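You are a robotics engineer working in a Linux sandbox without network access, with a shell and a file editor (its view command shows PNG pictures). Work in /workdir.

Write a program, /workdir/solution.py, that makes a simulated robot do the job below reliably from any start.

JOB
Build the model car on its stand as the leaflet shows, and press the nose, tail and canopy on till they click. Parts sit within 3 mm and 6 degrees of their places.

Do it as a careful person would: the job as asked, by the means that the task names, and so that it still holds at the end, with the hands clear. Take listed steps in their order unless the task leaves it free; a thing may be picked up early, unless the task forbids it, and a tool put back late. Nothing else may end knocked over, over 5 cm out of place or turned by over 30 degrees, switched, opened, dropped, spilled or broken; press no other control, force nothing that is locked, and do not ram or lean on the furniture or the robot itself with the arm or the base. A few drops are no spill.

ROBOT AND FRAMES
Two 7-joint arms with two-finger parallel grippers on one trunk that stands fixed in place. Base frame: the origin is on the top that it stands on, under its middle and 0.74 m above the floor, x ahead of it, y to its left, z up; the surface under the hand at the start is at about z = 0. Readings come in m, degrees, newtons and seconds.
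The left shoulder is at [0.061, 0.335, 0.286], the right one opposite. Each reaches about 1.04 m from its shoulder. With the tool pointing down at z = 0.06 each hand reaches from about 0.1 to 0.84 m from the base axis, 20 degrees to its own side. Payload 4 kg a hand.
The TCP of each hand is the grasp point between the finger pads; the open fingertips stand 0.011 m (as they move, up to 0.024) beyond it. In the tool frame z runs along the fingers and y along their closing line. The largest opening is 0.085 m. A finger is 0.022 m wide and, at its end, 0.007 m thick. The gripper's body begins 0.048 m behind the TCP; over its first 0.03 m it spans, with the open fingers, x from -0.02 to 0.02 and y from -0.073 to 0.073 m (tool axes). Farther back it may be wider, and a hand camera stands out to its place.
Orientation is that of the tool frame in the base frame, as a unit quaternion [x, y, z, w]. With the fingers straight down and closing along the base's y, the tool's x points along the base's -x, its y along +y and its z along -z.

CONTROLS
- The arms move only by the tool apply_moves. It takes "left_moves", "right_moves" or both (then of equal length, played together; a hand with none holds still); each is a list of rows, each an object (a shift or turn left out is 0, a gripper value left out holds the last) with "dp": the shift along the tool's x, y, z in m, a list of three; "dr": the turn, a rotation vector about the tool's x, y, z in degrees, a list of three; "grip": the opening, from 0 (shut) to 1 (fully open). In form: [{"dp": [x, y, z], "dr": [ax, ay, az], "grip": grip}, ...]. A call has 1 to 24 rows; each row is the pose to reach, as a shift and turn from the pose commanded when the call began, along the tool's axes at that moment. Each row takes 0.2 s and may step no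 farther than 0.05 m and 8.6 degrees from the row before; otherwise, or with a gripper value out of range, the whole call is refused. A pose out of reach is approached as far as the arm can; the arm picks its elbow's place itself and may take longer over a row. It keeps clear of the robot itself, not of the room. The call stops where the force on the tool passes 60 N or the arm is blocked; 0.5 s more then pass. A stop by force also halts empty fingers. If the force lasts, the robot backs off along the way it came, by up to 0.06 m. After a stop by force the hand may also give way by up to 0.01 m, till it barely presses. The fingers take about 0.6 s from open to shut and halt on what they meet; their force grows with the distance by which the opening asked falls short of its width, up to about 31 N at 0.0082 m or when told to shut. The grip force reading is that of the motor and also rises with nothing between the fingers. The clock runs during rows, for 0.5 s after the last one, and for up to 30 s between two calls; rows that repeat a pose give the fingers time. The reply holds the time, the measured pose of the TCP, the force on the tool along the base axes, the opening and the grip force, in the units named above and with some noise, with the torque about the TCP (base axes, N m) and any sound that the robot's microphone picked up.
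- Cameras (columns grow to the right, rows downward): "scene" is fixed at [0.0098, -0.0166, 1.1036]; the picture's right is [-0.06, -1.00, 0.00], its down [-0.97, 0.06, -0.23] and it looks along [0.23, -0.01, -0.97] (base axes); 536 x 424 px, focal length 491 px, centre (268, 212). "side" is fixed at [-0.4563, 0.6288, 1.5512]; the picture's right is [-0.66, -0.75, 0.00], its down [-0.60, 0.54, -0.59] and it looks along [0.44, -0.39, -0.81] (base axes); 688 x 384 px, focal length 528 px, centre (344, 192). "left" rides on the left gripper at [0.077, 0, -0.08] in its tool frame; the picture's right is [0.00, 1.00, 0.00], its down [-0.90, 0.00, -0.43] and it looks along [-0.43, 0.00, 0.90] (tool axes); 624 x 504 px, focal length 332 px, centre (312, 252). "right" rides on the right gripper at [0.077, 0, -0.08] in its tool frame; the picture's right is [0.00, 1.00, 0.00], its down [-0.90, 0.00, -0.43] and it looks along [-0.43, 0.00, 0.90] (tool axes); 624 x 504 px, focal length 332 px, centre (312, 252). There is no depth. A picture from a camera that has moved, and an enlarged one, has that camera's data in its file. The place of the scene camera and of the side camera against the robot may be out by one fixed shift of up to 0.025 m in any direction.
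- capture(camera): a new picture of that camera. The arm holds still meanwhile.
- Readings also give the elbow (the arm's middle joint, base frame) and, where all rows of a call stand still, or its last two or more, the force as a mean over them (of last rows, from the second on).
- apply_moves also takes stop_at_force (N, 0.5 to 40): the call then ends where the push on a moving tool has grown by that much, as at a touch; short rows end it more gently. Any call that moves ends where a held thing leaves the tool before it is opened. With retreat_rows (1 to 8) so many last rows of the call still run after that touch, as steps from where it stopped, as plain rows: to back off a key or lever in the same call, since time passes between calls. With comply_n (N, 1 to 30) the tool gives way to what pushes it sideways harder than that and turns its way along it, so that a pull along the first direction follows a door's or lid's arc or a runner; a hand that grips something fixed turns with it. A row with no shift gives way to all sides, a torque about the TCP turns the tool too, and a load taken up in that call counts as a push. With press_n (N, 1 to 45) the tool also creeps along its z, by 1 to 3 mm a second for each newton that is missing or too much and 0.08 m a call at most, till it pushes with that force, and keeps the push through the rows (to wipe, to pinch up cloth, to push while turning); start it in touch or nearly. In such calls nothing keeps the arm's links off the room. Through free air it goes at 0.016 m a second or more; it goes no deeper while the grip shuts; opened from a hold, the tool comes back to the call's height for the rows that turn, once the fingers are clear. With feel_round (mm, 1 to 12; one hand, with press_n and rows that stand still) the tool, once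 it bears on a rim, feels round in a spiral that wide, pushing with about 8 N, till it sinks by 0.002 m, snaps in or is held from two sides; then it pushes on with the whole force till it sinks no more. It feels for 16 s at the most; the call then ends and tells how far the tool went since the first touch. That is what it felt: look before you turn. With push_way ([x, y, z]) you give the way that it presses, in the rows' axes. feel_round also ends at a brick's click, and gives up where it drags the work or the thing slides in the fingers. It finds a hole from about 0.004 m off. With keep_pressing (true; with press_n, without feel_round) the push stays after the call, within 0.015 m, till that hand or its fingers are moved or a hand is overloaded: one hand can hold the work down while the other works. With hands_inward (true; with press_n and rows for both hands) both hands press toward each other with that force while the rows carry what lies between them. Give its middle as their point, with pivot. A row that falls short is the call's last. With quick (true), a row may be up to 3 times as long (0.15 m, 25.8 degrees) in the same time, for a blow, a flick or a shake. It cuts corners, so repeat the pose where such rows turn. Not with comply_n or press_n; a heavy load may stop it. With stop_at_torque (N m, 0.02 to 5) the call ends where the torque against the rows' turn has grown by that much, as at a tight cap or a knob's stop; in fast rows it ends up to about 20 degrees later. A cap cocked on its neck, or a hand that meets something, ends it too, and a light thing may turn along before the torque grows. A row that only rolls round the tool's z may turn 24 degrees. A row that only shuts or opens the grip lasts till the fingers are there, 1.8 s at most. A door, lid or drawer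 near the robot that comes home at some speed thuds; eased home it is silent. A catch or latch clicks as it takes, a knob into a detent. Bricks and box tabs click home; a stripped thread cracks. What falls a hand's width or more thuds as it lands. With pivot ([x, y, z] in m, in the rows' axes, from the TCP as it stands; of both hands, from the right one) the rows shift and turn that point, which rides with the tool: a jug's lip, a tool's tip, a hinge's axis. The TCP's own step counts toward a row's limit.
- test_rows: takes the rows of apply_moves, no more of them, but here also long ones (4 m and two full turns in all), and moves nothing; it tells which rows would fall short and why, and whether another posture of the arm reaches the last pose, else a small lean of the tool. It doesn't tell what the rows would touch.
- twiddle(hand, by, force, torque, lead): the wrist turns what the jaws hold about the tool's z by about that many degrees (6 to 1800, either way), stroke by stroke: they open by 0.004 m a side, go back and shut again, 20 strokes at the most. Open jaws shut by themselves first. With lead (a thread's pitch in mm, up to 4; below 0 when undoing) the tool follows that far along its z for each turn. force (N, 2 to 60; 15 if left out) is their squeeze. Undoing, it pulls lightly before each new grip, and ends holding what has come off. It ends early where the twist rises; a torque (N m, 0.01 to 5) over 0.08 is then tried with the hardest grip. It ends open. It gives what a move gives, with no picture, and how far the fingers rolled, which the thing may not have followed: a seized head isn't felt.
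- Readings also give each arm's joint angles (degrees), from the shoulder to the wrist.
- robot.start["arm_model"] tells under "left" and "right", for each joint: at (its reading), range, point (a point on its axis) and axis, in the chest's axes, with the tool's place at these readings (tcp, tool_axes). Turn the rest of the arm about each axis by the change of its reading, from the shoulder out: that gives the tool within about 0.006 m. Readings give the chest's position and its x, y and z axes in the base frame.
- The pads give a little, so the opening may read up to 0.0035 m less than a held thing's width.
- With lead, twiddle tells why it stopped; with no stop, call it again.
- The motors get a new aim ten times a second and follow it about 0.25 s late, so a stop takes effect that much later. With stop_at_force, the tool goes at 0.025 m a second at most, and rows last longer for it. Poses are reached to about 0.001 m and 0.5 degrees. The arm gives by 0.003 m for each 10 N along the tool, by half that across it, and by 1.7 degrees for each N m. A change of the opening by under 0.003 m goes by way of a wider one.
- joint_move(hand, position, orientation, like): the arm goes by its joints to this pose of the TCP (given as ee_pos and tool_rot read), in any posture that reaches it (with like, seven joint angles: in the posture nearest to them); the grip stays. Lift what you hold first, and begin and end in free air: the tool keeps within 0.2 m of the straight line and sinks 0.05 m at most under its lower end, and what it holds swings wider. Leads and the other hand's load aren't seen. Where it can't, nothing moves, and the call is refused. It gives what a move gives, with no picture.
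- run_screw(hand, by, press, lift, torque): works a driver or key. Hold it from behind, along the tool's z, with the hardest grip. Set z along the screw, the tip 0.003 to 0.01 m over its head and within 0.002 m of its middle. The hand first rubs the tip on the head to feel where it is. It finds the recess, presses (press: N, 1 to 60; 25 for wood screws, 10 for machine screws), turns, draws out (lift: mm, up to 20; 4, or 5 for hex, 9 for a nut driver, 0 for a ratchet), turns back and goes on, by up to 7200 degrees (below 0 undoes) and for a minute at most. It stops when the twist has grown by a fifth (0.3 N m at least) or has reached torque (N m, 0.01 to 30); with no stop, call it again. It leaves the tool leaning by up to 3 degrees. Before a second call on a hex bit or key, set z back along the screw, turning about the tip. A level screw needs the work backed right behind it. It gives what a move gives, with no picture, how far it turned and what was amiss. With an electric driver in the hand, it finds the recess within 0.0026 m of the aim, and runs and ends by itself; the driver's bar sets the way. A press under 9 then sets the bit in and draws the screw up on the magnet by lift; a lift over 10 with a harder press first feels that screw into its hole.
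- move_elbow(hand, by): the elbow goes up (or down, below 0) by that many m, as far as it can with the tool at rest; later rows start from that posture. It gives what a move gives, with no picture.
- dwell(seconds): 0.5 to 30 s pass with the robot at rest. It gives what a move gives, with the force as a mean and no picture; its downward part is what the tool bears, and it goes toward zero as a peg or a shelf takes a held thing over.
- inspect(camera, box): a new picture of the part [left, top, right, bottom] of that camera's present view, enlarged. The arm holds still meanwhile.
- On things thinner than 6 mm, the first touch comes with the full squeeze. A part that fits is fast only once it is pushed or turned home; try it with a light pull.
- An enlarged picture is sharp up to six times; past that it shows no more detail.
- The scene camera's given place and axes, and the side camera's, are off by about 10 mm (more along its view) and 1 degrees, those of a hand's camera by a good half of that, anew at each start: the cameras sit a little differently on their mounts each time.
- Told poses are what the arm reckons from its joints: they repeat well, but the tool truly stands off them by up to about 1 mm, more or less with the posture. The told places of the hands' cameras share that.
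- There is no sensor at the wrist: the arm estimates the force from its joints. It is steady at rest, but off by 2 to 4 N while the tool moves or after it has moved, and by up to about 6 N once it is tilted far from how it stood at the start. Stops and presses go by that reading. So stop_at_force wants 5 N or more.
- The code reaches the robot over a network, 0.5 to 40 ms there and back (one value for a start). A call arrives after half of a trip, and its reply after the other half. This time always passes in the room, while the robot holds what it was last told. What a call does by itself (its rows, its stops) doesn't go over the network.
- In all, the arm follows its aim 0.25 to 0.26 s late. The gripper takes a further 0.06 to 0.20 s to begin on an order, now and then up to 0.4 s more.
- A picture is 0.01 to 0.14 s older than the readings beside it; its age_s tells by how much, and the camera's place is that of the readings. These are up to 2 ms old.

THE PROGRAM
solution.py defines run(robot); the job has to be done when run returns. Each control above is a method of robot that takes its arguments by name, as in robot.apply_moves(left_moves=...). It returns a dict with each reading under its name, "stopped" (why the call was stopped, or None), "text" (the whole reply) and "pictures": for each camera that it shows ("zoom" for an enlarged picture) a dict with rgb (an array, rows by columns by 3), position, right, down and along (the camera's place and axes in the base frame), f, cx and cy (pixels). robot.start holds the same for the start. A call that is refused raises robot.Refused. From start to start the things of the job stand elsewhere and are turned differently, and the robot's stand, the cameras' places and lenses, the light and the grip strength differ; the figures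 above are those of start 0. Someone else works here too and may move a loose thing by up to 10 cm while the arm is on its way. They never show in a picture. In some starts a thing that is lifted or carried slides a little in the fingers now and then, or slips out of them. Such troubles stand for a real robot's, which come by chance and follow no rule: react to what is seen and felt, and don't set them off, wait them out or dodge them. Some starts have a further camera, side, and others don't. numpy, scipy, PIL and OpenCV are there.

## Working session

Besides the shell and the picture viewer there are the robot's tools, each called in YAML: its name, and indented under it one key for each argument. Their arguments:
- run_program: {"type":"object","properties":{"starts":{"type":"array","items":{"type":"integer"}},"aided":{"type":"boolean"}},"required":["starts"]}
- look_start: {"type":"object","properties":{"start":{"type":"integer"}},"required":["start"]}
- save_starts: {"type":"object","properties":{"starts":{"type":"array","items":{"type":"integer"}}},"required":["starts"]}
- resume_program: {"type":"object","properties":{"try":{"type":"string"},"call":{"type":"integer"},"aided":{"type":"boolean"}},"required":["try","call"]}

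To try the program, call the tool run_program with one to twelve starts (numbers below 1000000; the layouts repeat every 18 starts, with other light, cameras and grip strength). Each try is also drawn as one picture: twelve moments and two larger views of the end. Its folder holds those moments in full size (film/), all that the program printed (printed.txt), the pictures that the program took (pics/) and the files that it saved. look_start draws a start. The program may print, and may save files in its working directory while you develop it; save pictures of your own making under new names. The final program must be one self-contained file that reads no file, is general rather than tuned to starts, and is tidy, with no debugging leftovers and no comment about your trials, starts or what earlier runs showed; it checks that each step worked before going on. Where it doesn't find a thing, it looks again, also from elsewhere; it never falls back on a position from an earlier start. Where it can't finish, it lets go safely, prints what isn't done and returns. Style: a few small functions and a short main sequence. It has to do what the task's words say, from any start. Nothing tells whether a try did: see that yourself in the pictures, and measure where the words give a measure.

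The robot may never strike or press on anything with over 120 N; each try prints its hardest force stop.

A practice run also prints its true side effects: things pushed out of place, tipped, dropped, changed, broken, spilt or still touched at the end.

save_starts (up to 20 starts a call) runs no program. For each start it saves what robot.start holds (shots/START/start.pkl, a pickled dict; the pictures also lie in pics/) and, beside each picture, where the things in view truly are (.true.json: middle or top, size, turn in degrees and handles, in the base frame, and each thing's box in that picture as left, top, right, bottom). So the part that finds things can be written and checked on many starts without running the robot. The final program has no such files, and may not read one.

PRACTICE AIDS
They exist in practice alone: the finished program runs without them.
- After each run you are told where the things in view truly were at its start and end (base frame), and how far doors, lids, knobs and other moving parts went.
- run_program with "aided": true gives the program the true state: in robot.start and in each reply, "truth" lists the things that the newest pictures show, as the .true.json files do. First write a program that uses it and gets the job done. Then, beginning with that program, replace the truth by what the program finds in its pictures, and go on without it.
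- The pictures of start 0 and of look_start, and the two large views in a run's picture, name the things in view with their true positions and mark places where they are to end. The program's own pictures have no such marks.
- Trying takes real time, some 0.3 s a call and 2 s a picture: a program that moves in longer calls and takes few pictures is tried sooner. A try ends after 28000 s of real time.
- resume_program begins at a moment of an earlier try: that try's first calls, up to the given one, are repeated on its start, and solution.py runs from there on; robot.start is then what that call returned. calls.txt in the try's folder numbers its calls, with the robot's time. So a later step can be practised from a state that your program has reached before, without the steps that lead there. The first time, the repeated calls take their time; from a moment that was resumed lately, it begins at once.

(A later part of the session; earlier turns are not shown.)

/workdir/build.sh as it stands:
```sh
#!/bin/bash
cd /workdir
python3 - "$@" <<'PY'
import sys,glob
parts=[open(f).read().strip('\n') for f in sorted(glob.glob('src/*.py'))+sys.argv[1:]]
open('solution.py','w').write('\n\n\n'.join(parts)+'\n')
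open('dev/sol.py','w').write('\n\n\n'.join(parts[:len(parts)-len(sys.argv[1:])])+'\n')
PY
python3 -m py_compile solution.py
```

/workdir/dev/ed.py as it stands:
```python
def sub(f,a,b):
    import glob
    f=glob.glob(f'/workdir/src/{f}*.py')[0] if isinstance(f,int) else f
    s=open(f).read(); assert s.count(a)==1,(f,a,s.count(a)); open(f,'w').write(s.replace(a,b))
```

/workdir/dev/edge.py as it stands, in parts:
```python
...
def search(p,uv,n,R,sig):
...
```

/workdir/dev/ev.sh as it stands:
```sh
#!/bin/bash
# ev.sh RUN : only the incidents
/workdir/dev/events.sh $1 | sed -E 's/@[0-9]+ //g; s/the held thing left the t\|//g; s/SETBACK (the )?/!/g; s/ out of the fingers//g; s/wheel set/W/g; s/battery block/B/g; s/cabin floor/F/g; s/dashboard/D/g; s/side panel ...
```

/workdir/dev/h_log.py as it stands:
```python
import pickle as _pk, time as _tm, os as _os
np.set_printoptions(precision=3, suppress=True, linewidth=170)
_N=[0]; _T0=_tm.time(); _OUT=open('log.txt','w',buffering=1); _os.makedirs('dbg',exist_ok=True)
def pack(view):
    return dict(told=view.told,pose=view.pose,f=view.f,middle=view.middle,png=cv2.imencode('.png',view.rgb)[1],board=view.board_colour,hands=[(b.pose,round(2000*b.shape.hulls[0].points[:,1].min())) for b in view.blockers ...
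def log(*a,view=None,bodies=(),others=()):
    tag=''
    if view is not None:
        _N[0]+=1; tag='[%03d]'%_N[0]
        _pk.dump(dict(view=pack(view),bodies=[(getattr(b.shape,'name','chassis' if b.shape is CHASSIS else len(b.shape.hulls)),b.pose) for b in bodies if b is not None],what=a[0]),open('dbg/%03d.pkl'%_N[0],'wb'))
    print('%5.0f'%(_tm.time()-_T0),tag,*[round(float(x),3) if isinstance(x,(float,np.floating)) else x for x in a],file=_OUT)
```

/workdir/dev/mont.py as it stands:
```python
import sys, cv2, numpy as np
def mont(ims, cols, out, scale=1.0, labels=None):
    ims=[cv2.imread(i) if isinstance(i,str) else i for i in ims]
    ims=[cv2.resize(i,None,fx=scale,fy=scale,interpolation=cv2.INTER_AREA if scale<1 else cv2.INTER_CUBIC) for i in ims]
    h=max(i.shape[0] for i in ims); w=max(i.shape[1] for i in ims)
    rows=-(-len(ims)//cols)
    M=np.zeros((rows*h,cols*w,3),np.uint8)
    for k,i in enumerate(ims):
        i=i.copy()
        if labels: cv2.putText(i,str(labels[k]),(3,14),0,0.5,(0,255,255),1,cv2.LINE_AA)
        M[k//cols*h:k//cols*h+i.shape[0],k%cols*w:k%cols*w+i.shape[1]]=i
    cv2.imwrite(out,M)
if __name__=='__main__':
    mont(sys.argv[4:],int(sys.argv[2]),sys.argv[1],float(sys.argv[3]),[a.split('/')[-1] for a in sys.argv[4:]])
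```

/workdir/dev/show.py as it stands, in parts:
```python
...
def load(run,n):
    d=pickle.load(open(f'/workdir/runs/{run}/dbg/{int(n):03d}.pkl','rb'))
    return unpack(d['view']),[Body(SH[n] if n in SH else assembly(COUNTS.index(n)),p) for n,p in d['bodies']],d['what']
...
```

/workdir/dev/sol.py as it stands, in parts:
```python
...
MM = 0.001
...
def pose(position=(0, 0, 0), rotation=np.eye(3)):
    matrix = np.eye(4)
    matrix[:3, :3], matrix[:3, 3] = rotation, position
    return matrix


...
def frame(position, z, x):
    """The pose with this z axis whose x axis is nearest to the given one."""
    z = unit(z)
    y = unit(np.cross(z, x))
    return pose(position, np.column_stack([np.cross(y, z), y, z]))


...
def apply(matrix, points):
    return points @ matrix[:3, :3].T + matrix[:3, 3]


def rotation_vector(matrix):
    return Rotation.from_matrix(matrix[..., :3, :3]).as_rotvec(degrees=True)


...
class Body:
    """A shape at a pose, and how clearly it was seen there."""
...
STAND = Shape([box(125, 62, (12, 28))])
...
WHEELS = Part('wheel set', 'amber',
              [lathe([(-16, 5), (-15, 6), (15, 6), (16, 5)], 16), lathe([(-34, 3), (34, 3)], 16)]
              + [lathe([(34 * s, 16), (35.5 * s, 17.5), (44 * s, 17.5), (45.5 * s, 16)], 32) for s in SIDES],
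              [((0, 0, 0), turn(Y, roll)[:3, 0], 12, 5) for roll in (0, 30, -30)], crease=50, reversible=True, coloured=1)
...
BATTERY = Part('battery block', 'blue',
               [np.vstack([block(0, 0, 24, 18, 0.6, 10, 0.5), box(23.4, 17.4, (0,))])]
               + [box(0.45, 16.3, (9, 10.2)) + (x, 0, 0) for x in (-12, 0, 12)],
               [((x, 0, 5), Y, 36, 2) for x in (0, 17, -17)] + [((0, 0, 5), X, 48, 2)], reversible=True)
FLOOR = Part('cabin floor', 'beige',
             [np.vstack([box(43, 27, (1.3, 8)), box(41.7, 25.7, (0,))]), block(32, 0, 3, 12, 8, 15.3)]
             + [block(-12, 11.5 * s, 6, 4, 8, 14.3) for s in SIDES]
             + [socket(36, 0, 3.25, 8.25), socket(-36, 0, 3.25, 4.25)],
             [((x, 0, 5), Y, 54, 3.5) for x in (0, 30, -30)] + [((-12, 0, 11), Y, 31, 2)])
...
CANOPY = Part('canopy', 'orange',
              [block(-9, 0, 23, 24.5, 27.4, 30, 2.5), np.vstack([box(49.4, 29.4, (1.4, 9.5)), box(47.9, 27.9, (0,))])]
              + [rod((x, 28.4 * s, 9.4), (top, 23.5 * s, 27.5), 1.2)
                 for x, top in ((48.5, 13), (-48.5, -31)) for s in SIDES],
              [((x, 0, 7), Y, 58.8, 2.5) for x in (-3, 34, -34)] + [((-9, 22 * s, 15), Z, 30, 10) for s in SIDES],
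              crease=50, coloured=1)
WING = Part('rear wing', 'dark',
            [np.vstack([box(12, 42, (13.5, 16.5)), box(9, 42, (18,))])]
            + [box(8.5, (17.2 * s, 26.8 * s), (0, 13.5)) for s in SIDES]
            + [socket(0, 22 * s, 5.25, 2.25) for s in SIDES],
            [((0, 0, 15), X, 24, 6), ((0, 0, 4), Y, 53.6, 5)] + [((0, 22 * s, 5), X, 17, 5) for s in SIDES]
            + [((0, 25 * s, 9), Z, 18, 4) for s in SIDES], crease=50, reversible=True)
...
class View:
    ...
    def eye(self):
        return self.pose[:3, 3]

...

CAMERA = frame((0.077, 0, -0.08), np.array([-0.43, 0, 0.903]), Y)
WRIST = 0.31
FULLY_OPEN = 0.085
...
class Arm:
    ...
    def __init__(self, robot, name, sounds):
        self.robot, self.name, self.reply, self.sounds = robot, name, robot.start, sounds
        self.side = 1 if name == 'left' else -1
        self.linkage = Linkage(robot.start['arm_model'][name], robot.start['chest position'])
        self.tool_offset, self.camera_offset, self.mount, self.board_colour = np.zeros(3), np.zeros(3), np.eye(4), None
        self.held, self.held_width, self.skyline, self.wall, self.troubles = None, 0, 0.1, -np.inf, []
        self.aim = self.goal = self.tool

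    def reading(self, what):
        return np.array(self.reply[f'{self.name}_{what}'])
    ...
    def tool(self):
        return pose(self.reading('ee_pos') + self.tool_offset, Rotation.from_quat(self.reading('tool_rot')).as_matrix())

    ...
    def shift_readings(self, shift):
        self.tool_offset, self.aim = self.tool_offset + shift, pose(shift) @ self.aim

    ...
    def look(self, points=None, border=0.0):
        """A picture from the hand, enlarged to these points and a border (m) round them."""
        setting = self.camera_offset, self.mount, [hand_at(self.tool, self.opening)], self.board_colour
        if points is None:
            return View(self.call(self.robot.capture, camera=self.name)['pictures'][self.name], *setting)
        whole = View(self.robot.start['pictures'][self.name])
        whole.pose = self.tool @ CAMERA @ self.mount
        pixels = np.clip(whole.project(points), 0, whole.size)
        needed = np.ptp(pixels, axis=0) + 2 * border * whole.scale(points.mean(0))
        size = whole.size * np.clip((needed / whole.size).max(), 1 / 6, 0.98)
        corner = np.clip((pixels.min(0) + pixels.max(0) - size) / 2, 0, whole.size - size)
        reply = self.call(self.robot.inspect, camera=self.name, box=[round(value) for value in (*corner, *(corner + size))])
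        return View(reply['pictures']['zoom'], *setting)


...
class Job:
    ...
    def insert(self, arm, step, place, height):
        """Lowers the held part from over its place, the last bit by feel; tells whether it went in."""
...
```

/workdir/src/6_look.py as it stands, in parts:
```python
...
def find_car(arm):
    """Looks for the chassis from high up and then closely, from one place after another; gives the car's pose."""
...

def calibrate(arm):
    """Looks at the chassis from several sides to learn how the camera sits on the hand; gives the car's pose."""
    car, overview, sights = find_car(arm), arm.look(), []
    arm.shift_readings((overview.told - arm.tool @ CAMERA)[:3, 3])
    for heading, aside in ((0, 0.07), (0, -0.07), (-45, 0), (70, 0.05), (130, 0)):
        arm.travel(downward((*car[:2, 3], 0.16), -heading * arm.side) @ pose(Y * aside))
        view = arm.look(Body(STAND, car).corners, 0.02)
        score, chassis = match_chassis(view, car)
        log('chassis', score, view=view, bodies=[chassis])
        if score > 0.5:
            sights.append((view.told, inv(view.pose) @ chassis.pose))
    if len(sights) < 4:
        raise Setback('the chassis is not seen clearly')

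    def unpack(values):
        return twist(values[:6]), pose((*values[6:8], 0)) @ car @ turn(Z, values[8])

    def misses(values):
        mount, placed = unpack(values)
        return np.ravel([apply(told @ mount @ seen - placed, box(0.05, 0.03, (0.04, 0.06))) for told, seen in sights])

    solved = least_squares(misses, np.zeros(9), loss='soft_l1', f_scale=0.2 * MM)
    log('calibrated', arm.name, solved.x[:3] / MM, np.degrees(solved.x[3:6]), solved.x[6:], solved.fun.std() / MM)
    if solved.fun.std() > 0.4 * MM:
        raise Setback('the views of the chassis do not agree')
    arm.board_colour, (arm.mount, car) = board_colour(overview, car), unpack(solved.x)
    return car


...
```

resume_program:
  try: "023_start5"
  call: 127
  aided: true

```text
start 5: the program crashed; ended at 249 s after 0 calls; force stops 0; side effects: none; picture: runs/025_start5/film.png
truly, at the start (base frame, m): wheel set middle [0.463, 0.328, 0.024], turned -154.0 degrees; model seat middle [0.202, 0.119, 0.027], turned 16.0 degrees; side panel middle [0.285, 0.101, 0.03], turned 67.0 degrees; wheel set middle [0.397, 0.208, 0.03], turned 89.0 degrees; model seat middle [0.372, 0.339, 0.009], turned -7.0 degrees; side panel middle [0.428, -0.158, 0.03], turned -129.0 degrees; battery block middle [0.463, 0.124, 0.017], turned 38.0 degrees; cabin floor middle [0.204, 0.196, 0.02], turned -7.0 degrees; dashboard middle [0.163, 0.008, 0.01], turned -160.0 degrees; rear wing middle [0.417, -0.285, 0.021], turned 75.0 degrees; car nose middle [0.389, -0.394, 0.03], turned -159.0 degrees; car tail middle [0.314, -0.515, 0.029], turned -176.0 degrees; canopy middle [0.151, -0.124, 0.015], turned 106.0 degrees; car leaflet middle [0.62, -0.095, 0.133], turned -90.0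 degrees; green t-shirt middle [0.626, 0.279, 0.046], its own corners (two of the hem, then the upper outer ends) [[0.725, 0.237, 0.002], [0.693, 0.255, 0.002], [0.723, 0.319, 0.031], [0.722, 0.305, 0.004]], the middle of its top edge [0.568, 0.301, 0.079], 13% lying open; chassis stand middle [0.305, -0.095, 0.04], turned -90.0 degrees
truly, at the end (base frame, m): wheel set middle [0.305, -0.022, 0.046], turned 90.0 degrees; model seat middle [0.202, 0.119, 0.027], turned 16.0 degrees; side panel middle [0.285, 0.101, 0.03], turned 67.0 degrees; wheel set middle [0.305, -0.167, 0.046], turned 90.0 degrees; model seat middle [0.372, 0.339, 0.009], turned -7.0 degrees; side panel middle [0.428, -0.158, 0.03], turned -129.0 degrees; battery block middle [0.463, 0.124, 0.017], turned 38.0 degrees; cabin floor middle [0.204, 0.196, 0.02], turned -7.0 degrees; dashboard middle [0.163, 0.008, 0.01], turned -160.0 degrees; rear wing middle [0.417, -0.285, 0.021], turned 75.0 degrees; car nose middle [0.389, -0.394, 0.03], turned -159.0 degrees; car tail middle [0.314, -0.515, 0.029], turned -176.0 degrees; canopy middle [0.151, -0.124, 0.015], turned 106.0 degrees; green t-shirt middle [0.626, 0.279, 0.046], its own corners (two of the hem, then the upper outer ends) [[0.725, 0.237, 0.002], [0.693, 0.255, 0.002], [0.723, 0.319, 0.031], [0.722, 0.305, 0.004]], the middle of its top edge [0.568, 0.301, 0.079], 13% lying open; coupe board middle [0.345, -0.095, 0.008], turned -90.0 degrees; car leaflet middle [0.62, -0.095, 0.133], turned -90.0 degrees
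Traceback (most recent call last):
  File "solution.py", line 2, in run
    print(robot.start['pictures']['left']['position'], robot.start['left_ee_pos'])
          ~~~~~~~~~~~~~~~~~~~~~~~^^^^^^^^
KeyError: 'left'
```

```bash
cd /workdir && ./build.sh dev/h_log.py; grep -h -B1 "was not caught" runs/0{16,18,19,21,22,23}_*/log.txt | grep gripped | cut -c1-120; grep -B4 -A6 "was not caught" runs/021_start68/log.txt | grep -v elbow | cut -c1-140
```

```text
  299    gripped 0.043 0.054 24.8 [ 0.  -1.6 10.8] [1.158 1.695 4.809]
  317    gripped 0.0 0.018 26.2 [ 1.2 -0.3  6. ] [-0.973  0.693  1.155]
  362    gripped 0.0 0.048 18.1 [-1.  -0.9  2.2] [-0.218  0.209  0.162]
  586    gripped 0.0 0.035 21.9 [0.9 1.1 0.6] [ 0.322  0.416 -0.203]
  518    gripped 0.0 0.036 21.4 [-0.4 -0.7  1.2] [ 0.055 -0.439 -0.091]
  609    gripped 0.0 0.007 20.8 [-0.9 -0.5  0.4] [-0.23   0.139 -0.477]
  491    gripped 0.0 0.036 17.4 [2.1 0.  6.3] [-0.437  0.487  2.26 ]
  656    gripped 0.043 0.054 19.8 [0.2 0.2 6.5] [-1.27  -0.408  3.253]
  541    gripped 0.0 0.054 30.9 [ 0.  -0.2  1.9] [-0.195 -0.448  0.475]
  492    gripped 0.0 0.036 23.2 [-1.4 -1.   5. ] [-0.448  0.458  2.805]
  589    gripped 0.0 0.007 21.7 [-0.1 -1.9  0.4] [ 0.039 -0.545  0.116]
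 1593    gripped 0.011 0.024 27.4 [-0.4 -4.7  8.1] [0.068 2.814 4.085]
  815    gripped 0.0 0.018 23.1 [-0.7  0.3  2.8] [-0.71   0.136  1.054]
  513    gripped 0.0 0.007 20.8 [0.5 0.  0. ] [-0.178  0.057 -0.634]
  400    gripped 0.0 0.036 31.6 [-1.2  0.6  2.4] [-0.029 -0.184  3.424]
  777    gripped 0.021 0.035 24.2 [-4.2  1.8 12.1] [-1.753 -0.013  5.637]
  482  PLAN battery block left 5.733 0.036 [ 0.001  0.    -1.   ] 0 197.9
  488 [048] before pick 0.945 [-0.048  0.809  0.   ] [ 0.    -0.     0.001]
  492    gripped 0.0 0.036 23.2 [-1.4 -1.   5. ] [-0.448  0.458  2.805]
  495  SETBACK the battery block was not caught
  499 [049] survey [0.365 0.403 0.   ] None
  501 [050] found battery block 0.735 [0.465 0.429 0.005] [0. 0. 1.]
  501  PLAN battery block left 2.383 0.048 [ 0.  0. -1.] 0 218.8
  505 [051] before pick 0.82 [-0.153  0.635  0.   ] [ 0.     0.    -0.014]
```

```bash
cd /workdir && cat > solution.py <<'E'
def run(robot):
    r = robot.capture(camera='left')
    print(r['pictures']['left']['position'], robot.start['left_ee_pos'])
    r = robot.apply_moves(left_moves=[{'grip': 0.033/0.085}] * 2 + [{'grip': 0}] * 2)
    print(r['text'][:260])
    r = robot.capture(camera='left')
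    print([t for t in r['truth'] if 'battery' in str(t)])
E
for f in runs/0{16,18,19,21,22,23}_*/log.txt; do grep -v -e elbow -e survey $f | grep -B4 -A1 "was not caught" | grep -E "PLAN|gripped|found" | sed -E 's/ +/ /g; s/(\.[0-9]{3})[0-9]+/\1/g' | cut -c1-62 | tr '\n' '|' | sed "s#^#${f:5:11}#; s/\$/\n/"; done
```

```text
016_start11 291 [064] found cabin floor 0.742 [0.386 0.246 0.022] [0.001 | 291 PLAN cabin floor left 2.02 0.054 [ 0.001 0. -1. ] 0 260.2| 299 gripped 0.043 0.054 24.8 [ 0. -1.6 10.8] [1.158 1.695 4.8| 308 [067] found cabin floor 0.748 [0.385 0.252 0.022] [0.004 |
016_start20 310 PLAN seat left 7.907 0.018 [ 0.001 0. -1. ] 0 287.3| 317 gripped 0.0 0.018 26.2 [ 1.2 -0.3 6. ] [-0.973 0.693 1.15| 324 [068] found seat 0.879 [0.477 0.382 0.027] [-0. -0. 1.]|
016_start33 353 PLAN dashboard left 1.548 0.048 [-0.258 0. -0.966] 0 327.| 362 gripped 0.0 0.048 18.1 [-1. -0.9 2.2] [-0.218 0.209 0.162| 369 [084] found dashboard 0.735 [0.284 0.287 0.022] [ 0. -0. |
018_start35 570 PLAN side panel right 2.866 0.035 [ 0. -1. 0.] 1 465.6| 586 gripped 0.0 0.035 21.9 [0.9 1.1 0.6] [ 0.322 0.416 -0.203| 611 [104] found side panel 0.734 [0.147 0.179 0.008] [0. 1. 0|
019_start21 508 PLAN battery block left 2.126 0.036 [ 0.001 0. -1. ] 0 20| 518 gripped 0.0 0.036 21.4 [-0.4 -0.7 1.2] [ 0.055 -0.439 -0.| 526 [052] found battery block 0.65 [0.411 0.243 0.017] [ 0. -|
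019_start25 598 PLAN seat left 0.84 0.007 [ 0.301 0. -0.954] 0 306.7| 609 gripped 0.0 0.007 20.8 [-0.9 -0.5 0.4] [-0.23 0.139 -0.47| 621 [075] found seat 0.776 [0.287 0.176 0.027] [0. 0. 1.]|
019_start32 477 PLAN battery block left 5.733 0.036 [ 0.001 0. -1. ] 0 20| 491 gripped 0.0 0.036 17.4 [2.1 0. 6.3] [-0.437 0.487 2.26 ]| 503 [052] found battery block 0.677 [0.459 0.423 0.011] [ 0.0|
019_start38 641 [064] found cabin floor 0.685 [0.39 0.13 0.028] [-0.002 -| 645 PLAN cabin floor left 4.738 0.054 [ 0.001 0.139 -0.99 ] 0| 656 gripped 0.043 0.054 19.8 [0.2 0.2 6.5] [-1.27 -0.408 3.25| 666 [067] found cabin floor 0.677 [0.395 0.13 0.027] [-0.003 |
019_start51 531 PLAN cabin floor left 2.02 0.054 [ 0.001 0. -1. ] 0 226.6| 541 gripped 0.0 0.054 30.9 [ 0. -0.2 1.9] [-0.195 -0.448 0.47| 550 [060] found cabin floor 0.486 [0.248 0.257 0.02 ] [ 0. -0|
021_start68 482 PLAN battery block left 5.733 0.036 [ 0.001 0. -1. ] 0 19| 492 gripped 0.0 0.036 23.2 [-1.4 -1. 5. ] [-0.448 0.458 2.805| 501 [050] found battery block 0.735 [0.465 0.429 0.005] [0. 0|
023_start1/ 582 PLAN seat left 0.813 0.007 [ 0.291 0.259 -0.921] 0 409.2| 589 gripped 0.0 0.007 21.7 [-0.1 -1.9 0.4] [ 0.039 -0.545 0.1| 596 [085] found seat 0.78 [0.412 0.269 0.027] [0. 0. 1.]| 1580 [181] found rear wing 0.902 [0.264 0.103 0.021] [ 0. -0.| 1582 PLAN rear wing right 4.498 0.024 [-0.276 0. -0.961] 0 11| 1593 gripped 0.011 0.024 27.4 [-0.4 -4.7 8.1] [0.068 2.814 4.| 1603 [184] found rear wing 0.91 [0.264 0.104 0.022] [ 0.968 -|
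023_start2/ 796 PLAN seat left 7.907 0.018 [ 0.001 0. -1. ] 0 564.3| 815 gripped 0.0 0.018 23.1 [-0.7 0.3 2.8] [-0.71 0.136 1.054]| 822 [108] found seat 0.886 [0.477 0.38 0.027] [-0. -0. 1.]|
023_start28 502 PLAN seat left 3.548 0.007 [ 0.151 -0.866 -0.477] 0 217.6| 513 gripped 0.0 0.007 20.8 [0.5 0. 0. ] [-0.178 0.057 -0.634]| 522 [072] found seat 0.728 [0.441 0.509 0.01 ] [-0.022 0.999 |
023_start5/ 393 PLAN battery block left 2.126 0.036 [ 0.001 0. -1. ] 0 23| 400 gripped 0.0 0.036 31.6 [-1.2 0.6 2.4] [-0.029 -0.184 3.42| 406 [057] found battery block 0.696 [0.445 0.147 0.017] [0. 0|
023_start9/ 721 [100] found side panel 0.943 [ 0.217 -0.084 0.02 ] [ 0. -| 748 PLAN side panel left 7.743 0.035 [ 0. 0.961 -0.276] 0 474| 777 gripped 0.021 0.035 24.2 [-4.2 1.8 12.1] [-1.753 -0.013 5| 825 [103] found side panel 0.555 [ 0.231 -0.087 0.021] [ 0.00|
```

resume_program:
  try: "023_start5"
  call: 127
  aided: true

```text
start 5: the program ran to its end; ended at 251 s after 3 calls; force stops 0; side effects: cm battery is still touched; picture: runs/026_start5/film.png
truly, at the start (base frame, m): wheel set middle [0.463, 0.328, 0.024], turned -154.0 degrees; model seat middle [0.202, 0.119, 0.027], turned 16.0 degrees; side panel middle [0.285, 0.101, 0.03], turned 67.0 degrees; wheel set middle [0.397, 0.208, 0.03], turned 89.0 degrees; model seat middle [0.372, 0.339, 0.009], turned -7.0 degrees; side panel middle [0.428, -0.158, 0.03], turned -129.0 degrees; battery block middle [0.463, 0.124, 0.017], turned 38.0 degrees; cabin floor middle [0.204, 0.196, 0.02], turned -7.0 degrees; dashboard middle [0.163, 0.008, 0.01], turned -160.0 degrees; rear wing middle [0.417, -0.285, 0.021], turned 75.0 degrees; car nose middle [0.389, -0.394, 0.03], turned -159.0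 degrees; car tail middle [0.314, -0.515, 0.029], turned -176.0 degrees; canopy middle [0.151, -0.124, 0.015], turned 106.0 degrees; car leaflet middle [0.62, -0.095, 0.133], turned -90.0 degrees; green t-shirt middle [0.626, 0.279, 0.046], its own corners (two of the hem, then the upper outer ends) [[0.725, 0.237, 0.002], [0.693, 0.255, 0.002], [0.723, 0.319, 0.031], [0.722, 0.305, 0.004]], the middle of its top edge [0.568, 0.301, 0.079], 13% lying open; chassis stand middle [0.305, -0.095, 0.04], turned -90.0 degrees
truly, at the end (base frame, m): wheel set middle [0.305, -0.022, 0.046], turned 90.0 degrees; model seat middle [0.202, 0.119, 0.027], turned 16.0 degrees; side panel middle [0.285, 0.101, 0.03], turned 67.0 degrees; wheel set middle [0.305, -0.167, 0.046], turned 90.0 degrees; model seat middle [0.372, 0.339, 0.009], turned -7.0 degrees; side panel middle [0.428, -0.158, 0.03], turned -129.0 degrees; battery block middle [0.46, 0.129, 0.017], turned 38.0 degrees; cabin floor middle [0.204, 0.196, 0.02], turned -7.0 degrees; dashboard middle [0.163, 0.008, 0.01], turned -160.0 degrees; rear wing middle [0.417, -0.285, 0.021], turned 75.0 degrees; car nose middle [0.389, -0.394, 0.03], turned -159.0 degrees; car tail middle [0.314, -0.515, 0.029], turned -176.0 degrees; canopy middle [0.151, -0.124, 0.015], turned 106.0 degrees; green t-shirt middle [0.626, 0.279, 0.046], its own corners (two of the hem, then the upper outer ends) [[0.725, 0.237, 0.002], [0.693, 0.255, 0.002], [0.723, 0.319, 0.031], [0.722, 0.305, 0.004]], the middle of its top edge [0.568, 0.301, 0.079], 13% lying open; coupe board middle [0.345, -0.095, 0.008], turned -90.0 degrees; car leaflet middle [0.62, -0.095, 0.133], turned -90.0 degrees
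[0.5249 0.1704 0.1199] [0.4636, 0.1234, 0.0422]
time_s: 251.2
left_ee_pos: [0.4647, 0.1227, 0.0457]
left_tool_rot: [0.947, 0.321, 0.001, -0.001]
left_force: [-0.1, -0.1, 6.3]
left_mean force: [-0.54, 0.13, 3.23]
left_ft_torque: [-0.06, -0.03, 0.0]
left_width: 0.0
left_finger_force: 28.4
left_joint angles: [
[{'name': 'battery block', 'centre': [0.46, 0.129, 0.017], 'size': [0.048, 0.036, 0.01], 'yaw': 38.0, 'tilt': 0, 'foot_top_z': [0.012, 0.022]}]
```

```bash
cd /workdir && ./build.sh dev/h_log.py
```

```text
(no output)
```

```bash
cd /workdir && cat > /tmp/c5.py <<'E'
import sys; sys.path.insert(0,'/workdir/dev')
from show import *
import re,collections
rows=[]
for f in sorted(glob.glob('runs/01[89]_*/log.txt')+glob.glob('runs/02[13]_*/log.txt')):
    run=f.split('/')[1]; offs=[]; last=None
    L=open(f).readlines(); P=collections.defaultdict(list)
    for i,l in enumerate(L):
        m=re.search(r'\[(\d+)\] find car',l)
        if m:
            v,_,_=load(run,m[1]); last=(v.told-v.blockers[0].pose@CAMERA)[:3,3]/MM
        m=re.search(r'calibrated (\w+)',l)
        if m: offs.append((m[1],last))
        m=re.search(r'elbow (\w+)',l)
        if m: arm=m[1]
        m=re.search(r'pressed (\S+)',l)
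        if m and re.search('mounted (tail|canopy)',L[i-1]): P[arm].append(float(m[1]))
    for a,o in offs:
        if P[a]: rows.append((o[2],np.mean(P[a]),o[0],o[1]))
R=np.array(sorted(rows)); print(R[:,0].round(1)); print(R[:,1].round(1)); print(np.polyfit(R[:,0],R[:,1],1), R.std(0))
E
python3 /tmp/c5.py
```

```text
[-2.8 -0.8 -0.6 -0.5 -0.5 -0.5 -0.4 -0.4 -0.3 -0.3 -0.3 -0.3 -0.2 -0.2 -0.2 -0.2 -0.2 -0.2 -0.2 -0.2 -0.2 -0.2 -0.1 -0.1 -0.1 -0.1 -0.1 -0.1 -0.1 -0.1 -0.  -0.  -0.
  0.   0.1  0.1  0.1  0.1  0.2  0.2  0.2  0.2  0.3  0.3  0.4  0.4  0.4  0.4  0.6]
[-3.  -1.  -0.7 -0.7 -1.8 -0.7 -0.4 -0.5 -0.7 -0.  -0.9 -0.9 -0.8 -1.  -0.3 -0.6 -0.2 -0.5 -0.6 -1.3 -0.2 -0.1 -0.3  0.2 -0.7 -0.3 -0.  -0.5 -1.6 -0.4 -0.  -0.  -0.4
 -0.3  0.2 -0.   0.  -0.3  0.  -0.2 -0.5  0.2 -0.2 -1.  -0.1  0.2  0.2  0.2  0.2]
[ 0.958 -0.36 ] [0.473 0.593 0.697 0.619]
```

```bash
cd /workdir && cat > /tmp/c6.py <<'E'
import sys; sys.path.insert(0,'/workdir/dev')
from show import *
import re,collections
np.set_printoptions(precision=2)
for run in ['023_start5','023_start1','023_start2','021_start60','021_start63','021_start68','019_start32','016_start11','019_start51']:
    D=collections.defaultdict(list); first={}; P=collections.defaultdict(list); H=collections.defaultdict(list); cal={}
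    L=open(f'runs/{run}/log.txt').readlines()
    for i,l in enumerate(L):
        m=re.search(r'elbow (\w+)',l)
        if m: arm=m[1]
        m=re.search(r'pressed (\S+)',l)
        if m and re.search('mounted (tail|canopy|side)',L[i-1]): P[arm].append(float(m[1]))
        m=re.search(r'\[(\d+)\] (find car|chassis|before pick|car|held)',l)
        if m:
            v,b,_=load(run,m[1]); T=v.blockers[0].pose; o=(v.told-T@CAMERA)[:3,3]/MM
            if m[2]=='find car': first[arm]=o
            elif m[2]=='held':
                if b[0].shape in (BATTERY,FLOOR,WHEELS,CANOPY,WING) and T[2,2]<-0.9: H[arm].append((*T[:2,1],1,apply(inv(T)@b[0].pose,np.array([0,0,b[0].shape.holds[0][0][2]*MM]))[1]/MM))
            else: D[arm].append(o)
    for a in D:
        h=np.array(H[a]).reshape(-1,4); h=h[abs(h[:,3])<3]
        print(run,a,'first',first[a],'later',np.mean(D[a],0),np.std(D[a],0),'proud',np.round(np.mean(P[a]),1) if P[a] else None,'held',np.linalg.lstsq(h[:,:3],h[:,3],rcond=0.1)[0],len(h))
E
python3 /tmp/c6.py
```

```text
023_start5 right first [-0.14  0.79 -0.05] later [-0.16 -0.19  0.11] [0.21 0.19 0.16] proud None held [-0.01 -0.13  0.12] 3
023_start5 left first [ 0.08  0.76 -2.79] later [ 1.56 -0.22  0.11] [0.87 0.75 0.26] proud -3.0 held [ 0.17 -0.92 -0.71] 14
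023_start1 right first [ 0.18 -0.48  0.01] later [ 0.31 -0.1  -0.31] [0.23 0.16 0.22] proud -0.3 held [ 0.29 -0.15 -0.41] 10
023_start1 left first [-0.52 -0.69 -0.26] later [-1.23 -0.59 -0.29] [0.44 0.2  0.18] proud 0.0 held [ 0.12 -0.32 -0.19] 10
023_start2 right first [-0.48  0.65  0.19] later [-0.05  0.03 -0.25] [0.19 0.17 0.18] proud -0.2 held [ 0.16 -0.1  -0.11] 10
023_start2 left first [ 0.38  1.11 -0.46] later [0.63 1.58 0.15] [0.29 0.56 0.22] proud -0.7 held [ 0.01 -0.03  0.12] 11
021_start60 right first [ 0.34 -0.2   0.35] later [ 0.   -0.22 -0.43] [0.19 0.22 0.18] proud 0.1 held [-0.14 -0.3   0.03] 12
021_start60 left first [-0.08 -0.59 -0.21] later [-1.01 -0.85 -0.2 ] [0.39 0.36 0.17] proud None held [-0.28 -0.13  0.39] 6
021_start63 right first [-0.98  0.09 -0.21] later [ 0.18 -0.1   0.44] [0.19 0.19 0.17] proud -1.0 held [0.21 0.08 0.1 ] 11
021_start63 left first [-0.46  1.67 -0.55] later [-0.01  0.47 -0.03] [0.17 0.48 0.19] proud -1.0 held [ 0.11 -0.67 -0.22] 11
021_start68 right first [ 0.02 -0.71 -0.01] later [0.07 0.04 0.  ] [0.17 0.21 0.18] proud -0.2 held [ 0.25 -0.25  0.  ] 6
021_start68 left first [-0.98 -0.57 -0.31] later [-0.07 -0.64 -0.2 ] [0.21 0.3  0.2 ] proud None held [ 0.26 -0.13 -0.18] 13
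019_start32 right first [-0.74 -0.09  0.25] later [-0.03  0.03 -0.39] [0.22 0.2  0.18] proud 0.1 held [-0.01 -0.17  0.16] 6
019_start32 left first [-0.44  1.08 -0.65] later [-0.36  0.31  0.29] [0.19 0.21 0.24] proud None held [ 0.11 -0.05  0.26] 11
016_start11 right first [-0.92 -0.06  0.01] later [ 0.04 -0.16  0.08] [0.17 0.18 0.16] proud -0.4 held [-0.03 -0.21  0.22] 9
016_start11 left first [ 0.52  0.74 -1.11] later [-1.58  0.6  -0.08] [1.06 0.87 0.34] proud None held [-1.32  0.01  0.  ] 11
019_start51 right first [ 0.18  0.85 -0.16] later [ 0.04 -0.15  0.  ] [0.2  0.16 0.16] proud -0.5 held [-0.05 -0.3   0.24] 9
019_start51 left first [ 1.18  0.01 -0.19] later [ 1.75 -0.41 -0.54] [0.65 0.24 0.21] proud -0.2 held [ 0.28 -0.13 -0.25] 9
```

```bash
cd /workdir && cat > /tmp/c7.py <<'E'
import sys; sys.path.insert(0,'/workdir/dev')
from show import *
import re,collections
np.set_printoptions(precision=2)
for run in ['023_start5','023_start1','023_start2','021_start60','021_start63','021_start68','019_start32','016_start11','019_start51']:
    D=collections.defaultdict(list); first={}; ready=set()
    L=open(f'runs/{run}/log.txt').readlines()
    for i,l in enumerate(L):
        m=re.search(r'elbow (\w+)',l)
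        if m: arm=m[1]
        m=re.search(r'\[(\d+)\] (find car|before pick|car|survey)',l)
        if m:
            v,b,_=load(run,m[1]); T=v.blockers[0].pose; o=(v.told-T@CAMERA)[:3,3]/MM
            if m[2]=='find car': first[arm]=o
            else: D[arm].append((T,o,rotation_vector(inv(T@CAMERA)@v.told)))
    for a in D:
        A=np.vstack([np.hstack([T[:3,:3],np.eye(3)]) for T,o,r in D[a]]); y=np.hstack([o for T,o,r in D[a]])
        x=np.linalg.lstsq(A,y,rcond=None)[0]
        print(run,a,'first',first[a],'tool',x[:3],'base',x[3:],'res',(y-A@x).reshape(-1,3).std(0),'rot',np.mean([r for *_,r in D[a]],0),np.std([r for *_,r in D[a]],0))
E
python3 /tmp/c7.py; python3 - <<'E'
import pickle,numpy as np,glob
from scipy.spatial.transform import Rotation as R
np.set_printoptions(precision=1,suppress=True)
for s in (0,1,2,5,11):
    d=pickle.load(open(f'/workdir/shots/{s}/start.pkl','rb'))
    print(s,*[(np.array(d['pictures'][a]['position'])-d[a+'_ee_pos'])@R.from_quat(d[a+'_tool_rot']).as_matrix()*1000 for a in ('left','right')],[d['pictures'][a]['f'] for a in ('left','right')], list(d['pictures']['left']))
print([k for k in d]); print(d['text'][-900:])
E
```

```text
023_start5 right first [-0.14  0.79 -0.05] tool [-0.13  0.02  0.12] base [-0.12 -0.23  0.22] res [0.2  0.19 0.17] rot [ 0.02 -0.    0.06] [0.06 0.06 0.05]
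023_start5 left first [ 0.08  0.76 -2.79] tool [-1.03 -0.02  2.45] base [ 2.1  -0.31  2.51] res [0.19 0.18 0.21] rot [-0.02  0.    0.08] [0.06 0.06 0.04]
023_start1 right first [ 0.18 -0.48  0.01] tool [ 0.   -0.06 -0.08] base [ 0.3  -0.12 -0.4 ] res [0.2  0.14 0.24] rot [-0.05 -0.    0.02] [0.09 0.05 0.04]
023_start1 left first [-0.52 -0.69 -0.26] tool [-0.09  0.03 -0.03] base [-1.32 -0.65 -0.33] res [0.19 0.15 0.17] rot [-0.03  0.01  0.03] [0.05 0.05 0.04]
023_start2 right first [-0.48  0.65  0.19] tool [-0.04  0.    0.04] base [-0.03  0.05 -0.22] res [0.2  0.17 0.2 ] rot [-0.02  0.01  0.05] [0.07 0.07 0.05]
023_start2 left first [ 0.38  1.11 -0.46] tool [-0.07  0.01  0.17] base [0.74 1.76 0.31] res [0.19 0.21 0.2 ] rot [0.   0.01 0.05] [0.06 0.08 0.07]
021_start60 right first [ 0.34 -0.2   0.35] tool [-0.05  0.03 -0.37] base [ 0.01 -0.23 -0.79] res [0.18 0.19 0.18] rot [-0.04 -0.01  0.01] [0.1  0.08 0.07]
021_start60 left first [-0.08 -0.59 -0.21] tool [-0.05  0.01  0.12] base [-1.13 -0.99 -0.06] res [0.18 0.2  0.16] rot [-0.05  0.04  0.05] [0.08 0.05 0.05]
021_start63 right first [-0.98  0.09 -0.21] tool [-0.13  0.01 -0.09] base [ 0.23 -0.09  0.34] res [0.17 0.17 0.17] rot [ 0.01 -0.06  0.05] [0.06 0.05 0.06]
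021_start63 left first [-0.46  1.67 -0.55] tool [-0.08  0.07 -0.02] base [ 0.06  0.68 -0.05] res [0.18 0.14 0.19] rot [-0.02 -0.07  0.06] [0.06 0.05 0.09]
021_start68 right first [ 0.02 -0.71 -0.01] tool [-0.06 -0.08  0.05] base [0.11 0.02 0.06] res [0.15 0.19 0.19] rot [ 0.01  0.05 -0.  ] [0.08 0.07 0.04]
021_start68 left first [-0.98 -0.57 -0.31] tool [-0.13 -0.    0.22] base [-0.06 -0.77  0.02] res [0.14 0.17 0.19] rot [ 0.04 -0.   -0.01] [0.07 0.1  0.07]
019_start32 right first [-0.74 -0.09  0.25] tool [-0.11  0.01  0.03] base [ 0.03  0.03 -0.39] res [0.23 0.19 0.19] rot [-0.01  0.05  0.01] [0.1  0.09 0.07]
019_start32 left first [-0.44  1.08 -0.65] tool [-0.06 -0.02  0.03] base [-0.37  0.33  0.31] res [0.17 0.14 0.24] rot [0.03 0.03 0.01] [0.07 0.08 0.05]
016_start11 right first [-0.92 -0.06  0.01] tool [-0.04  0.1   0.21] base [ 0.01 -0.13  0.29] res [0.15 0.17 0.16] rot [-0.04 -0.04  0.09] [0.06 0.04 0.05]
016_start11 left first [ 0.52  0.74 -1.11] tool [1.39 0.01 0.72] base [-1.95  0.86  0.72] res [0.16 0.16 0.12] rot [-0.01 -0.04  0.1 ] [0.06 0.07 0.04]
019_start51 right first [ 0.18  0.85 -0.16] tool [-0.13  0.11 -0.44] base [ 0.05 -0.1  -0.43] res [0.15 0.15 0.15] rot [-0.01  0.04  0.03] [0.08 0.07 0.04]
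019_start51 left first [ 1.18  0.01 -0.19] tool [-0.05  0.02  0.06] base [ 2.03 -0.47 -0.49] res [0.2  0.18 0.2 ] rot [0.03 0.04 0.03] [0.08 0.08 0.05]
0 [ 77.4   0.8 -79.6] [ 77.7   0.2 -80.2] [332.5, 332.5] ['position', 'right', 'down', 'along', 'f', 'cx', 'cy', 'age_s', 'rgb']
1 [ 77.4  -0.8 -79.9] [ 76.6  -0.2 -80.1] [332.5, 332.5] ['position', 'right', 'down', 'along', 'f', 'cx', 'cy', 'age_s', 'rgb']
2 [ 76.5   0.7 -79.7] [ 77.7   0.7 -79.9] [332.5, 332.5] ['position', 'right', 'down', 'along', 'f', 'cx', 'cy', 'age_s', 'rgb']
5 [ 74.9   0.8 -77.6] [ 77.4   0.8 -80. ] [332.5, 332.5] ['position', 'right', 'down', 'along', 'f', 'cx', 'cy', 'age_s', 'rgb']
11 [ 79.    1.2 -79. ] [ 77.7  -0.3 -80.3] [332.5, 332.5] ['position', 'right', 'down', 'along', 'f', 'cx', 'cy', 'age_s', 'rgb']
['stopped', 'text', 'time_s', 'left_ee_pos', 'left_tool_rot', 'left_force', 'left_ft_torque', 'left_width', 'left_finger_force', 'left_joint angles', 'left_elbow', 'right_ee_pos', 'right_tool_rot', 'right_force', 'right_ft_torque', 'right_width', 'right_finger_force', 'right_joint angles', 'right_elbow', 'chest position', 'chest axes', 'pictures', 'arm_model']
time_s: 0.0
left_ee_pos: [0.4201, 0.1861, 0.2848]
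left_tool_rot: [0.001, 1.0, 0.001, 0.0]
left_force: [0.0, 0.0, 0.0]
left_ft_torque: [0.0, 0.0, 0.0]
left_width: 0.0851
left_finger_force: 0.1
left_joint angles: [-0.6, 14.6, -28.4, 95.8, 7.4, 71.4, 150.8]
left_elbow: [0.163, 0.337, 0.694]
right_ee_pos: [0.4295, -0.1646, 0.3145]
right_tool_rot: [0.0, 1.0, 0.0, 0.001]
right_force: [0.0, 0.0, 0.0]
right_ft_torque: [0.0, 0.0, 0.0]
right_width: 0.0851
right_finger_force: 0.1
right_joint angles: [-9.1, 18.8, -45.4, 88.4, 13.6, 78.4, 142.5]
right_elbow: [0.1891, -0.3581, 0.6859]
chest position: [-0.0001, 0.0, 0.2856]
chest axes: [[1.0, 0.0004, 0.0], [-0.0004, 1.0, 0.0], [0.0, 0.0, 1.0]]
```

```bash
cd /workdir; cat > /tmp/m.py <<'E'
import pickle,numpy as np,glob
from scipy.spatial.transform import Rotation as R
np.set_printoptions(precision=1,suppress=True)
n=0
for f in sorted(glob.glob('/workdir/shots/*/start.pkl'),key=lambda f:int(f.split('/')[-2])):
    d=pickle.load(open(f,'rb')); n+=1
    for a in ('left','right'):
        M=R.from_quat(d[a+'_tool_rot']).as_matrix(); p=d['pictures'][a]
        o=(np.array(p['position'])-d[a+'_ee_pos'])@M*1000-(77,0,-80); al=np.array(p['along'])@M
        if abs(o[2])>0.6 or abs(o).max()>1.8 or abs(al[0]+.43)>0.006 or p['f']!=332.5: print(f.split('/')[-2],a,o,al.round(3)*100,p['f'],p['rgb'].shape)
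print(n)
E
python3 /tmp/m.py
```

```text
4 left [-1.4 -0.8  3.6] [-43.    0.   90.3] 332.5 (504, 624, 3)
5 left [-2.1  0.8  2.4] [-43.1  -0.1  90.2] 332.5 (504, 624, 3)
11 left [2.  1.2 1. ] [-43.2  -0.2  90.2] 332.5 (504, 624, 3)
14 left [ 0.5 -1.1  0.7] [-43.    0.   90.3] 332.5 (504, 624, 3)
16 right [2.9 0.4 1.1] [-43.    0.1  90.3] 332.5 (504, 624, 3)
19
```

```bash
cd /workdir && PYTHONPATH=dev python3 - <<'E'
from ed import sub
sub(5,'''CAMERA = frame((0.077, 0, -0.08), np.array([-0.43, 0, 0.903]), Y)
''','')
sub(5,'''        self.aim = self.goal = self.tool

''','''        self.aim = self.goal = self.start_tool = self.tool

''')
sub(5,'''        whole.pose = self.tool @ CAMERA @ self.mount
''','''        whole.pose = self.tool @ inv(self.start_tool) @ whole.told @ self.mount
''')
sub(6,'''    car, overview, sights = find_car(arm), arm.look(), []
    arm.shift_readings((overview.told - arm.tool @ CAMERA)[:3, 3])
''','''    car, overview, sights = find_car(arm), arm.look(), []
    readings = [(arm.tool, overview.told)]
''')
sub(6,'''        view = arm.look(Body(STAND, car).corners, 0.02)
''','''        view = arm.look(Body(STAND, car).corners, 0.02)
        readings.append((arm.tool, view.told))
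''')
sub(6,'''    arm.board_colour, (arm.mount, car) =''','''    arm.shift_readings(common_shift(readings))
    arm.board_colour, (arm.mount, car) =''')
sub(6,'''def calibrate(arm):''','''def common_shift(readings):
    """From pairs of the tool's and its camera's poses: the level shift of the tool that keeps the camera fixed on it."""
    effects = np.vstack([np.column_stack([X, Y, tool[:3, :3]]) for tool, _ in readings])
    gaps = np.hstack([(camera - tool)[:3, 3] for tool, camera in readings])
    return np.linalg.lstsq(effects, gaps, rcond=None)[0][:3] * (1, 1, 0)


def calibrate(arm):''')
E
grep -n CAMERA src/*.py | grep -v WRIST_AND; sed -n '/def calibrate/,/return car/p' src/6_look.py | head -16; for s in 1 2 3 6 7 9 28; do :; done; W=700 dev/ev.sh 023 | sed -E 's/short (left|right) [^!A-Z]*//g'
```

```text
def calibrate(arm):
    """Looks at the chassis from several sides to learn how the camera sits on the hand; gives the car's pose."""
    car, overview, sights = find_car(arm), arm.look(), []
    readings = [(arm.tool, overview.told)]
    for heading, aside in ((0, 0.07), (0, -0.07), (-45, 0), (70, 0.05), (130, 0)):
        arm.travel(downward((*car[:2, 3], 0.16), -heading * arm.side) @ pose(Y * aside))
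        view = arm.look(Body(STAND, car).corners, 0.02)
        readings.append((arm.tool, view.told))
        score, chassis = match_chassis(view, car)
        log('chassis', score, view=view, bodies=[chassis])
        if score > 0.5:
            sights.append((view.told, inv(view.pose) @ chassis.pose))
    if len(sights) < 4:
        raise Setback('the chassis is not seen clearly')

    def unpack(values):
== 023_start1
W l1 W l1 B l2 !let fall B r3 F l2 S l0 S l0 !let fall S l3 down S l0 !S was not caught S l0 D l0 P l1 !let fall P l4 !P is no longer there P l2 !P is no longer there P r1 !P lies otherwise P r1 !P lies otherwise P l7 p P r1 !let fall P l2 h1 down P l1 N l3 !N lies otherwise N r6 p T l2 p C r13 p G r1 !let fall G r4 !G was not caught G l7 h1 p 
== 023_start2
swing swing W l1 W l1 B l2 F l9 down F l1 !let fall swing swing !F cannot be gripped where it lies swing !F cannot be gripped where it lies swing swing !F cannot be gripped where it lies F r1 S l7 swing !S was not caught S l7 !let fall S l3 down S r2 S l4 h1 swing D r5 P l1 swing !let fall P r1 !P lies otherwise P r4 !P slipped swing P l1 !P lies otherwise P r1 !P lies otherwise P l2 swing P r2 h1 !P lies otherwise P l2 h1 swing down swing P r1 !let fall touch !P cannot be gripped where it lies swing P r8 h1 swing down P l1 N l3 p T r0 !let fall swing T l2 h1 swing stopped right out of reach [-1.3 1.4 -1.6] [0.385 0.22 0.172] 
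== 023_start28
swing W l1 W l6 B r4 F r2 [060] car far 0.611 [-12.605 -0.349 -0.008] [ 0. -0. -1.376] !stand has been moved down F r2 S l3 !S was not caught S l5 [077] car far 0.594 [-24.184 79.254 -0.005] [-0. 0. 4.52] !stand has been moved down S r0 S r4 h1 down S r0 [096] car far 0.65 [-55.977 2.555 -0.014] [0. 0. 5.065] !stand has been moved down S l0 D l0 P r1 [118] car far 0.679 [70.886 28.408 -0.001] [-0. 0. 0.393] !stand has been moved down P r1 P r3 N l5 !N slipped N l5 p T r0 [153] car far 0.666 [ 0.023 -32.202 0.001] [ 0. -0. 0.058] !stand has been moved down T r0 p C r5 down C r1 p G r1 the arm was blocked (uppe !stopped in 
== 023_start3
swing W l1 !let fall !W cannot be gripped where it lies W l3 B l2 F r4 !let fall F l1 S r2 S l6 down S r0 D r0 P l1 P l1 N r3 !let fall N l4 down N l2 h1 down swing N l3 swing p T r0 p C l1 !let fall C r1 p G r1 !let fall G l2 h1 down G l1 swing swing p 
== 023_start5
W l1 !W slipped W l1 W l1 !W slipped W l1 B l2 the force on the tool pas !B was not caught B l2 p F r2 S r2 !let fall S l0 S l3 down S l0 D r0 P r1 !let fall P r1 P l2 h1 !P lies otherwise P r2 h1 down touch P l1 !P lies otherwise P r1 N r6 !let fall N l3 !N lies otherwise N r2 h1 swing down N r6 touch p T r0 !let fall T r2 h1 down T l0 p C l6 [183] car far 0.406 [-0.382 -0.029 0.006] [ 0. -0. -0.207] !car is not to be seen !there is nowhere to set the C down !there is nowhere to set the C down !there is nowhere to set the C down !there is nowhere to set the C down !there is nowhere to set the C down !there is nowhere to set the C down !there is nowhere to set the C down !there is nowhere to
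== 023_start6
swing W l1 W r2 B l2 !B slipped B l7 F r1 S r0 S l0 D l0 P l1 !P slipped P r1 !let fall P l2 P l1 !let fall P l2 h1 down P r1 N l6 !let fall N r8 down swing stopped right stopped (right hand): the arm was blocked; the commanded !stopped (right hand): the arm was blocked; the commanded pose  down !N slipped N r2 h1 stopped right out of reach [1.8 1.8 1.2] [0.356 0.029 0.187] N l3 !N slipped N l3 !N slipped N l6 p T r0 !let fall T l6 p C r1 !let fall C l4 p G r1 !let fall !
== 023_start7
W l1 W l2 B r4 F l1 !let fall F r1 S l0 S l0 D r1 !let fall !no D is to be seen P l1 p P l1 N r3 p T l0 p C l6 touch p G r1 
== 023_start9
W l1 swing W r1 B l2 F r1 S l2 S r0 D l2 P l1 P r1 !let fall P l7 !P was not caught !P cannot be gripped where it lies P l6 h1 down P l1 !P lies otherwise P l1 N r3 !N slipped swing N l3 p T r0 p C r1 p G l1 !let fall G r1 p 
```

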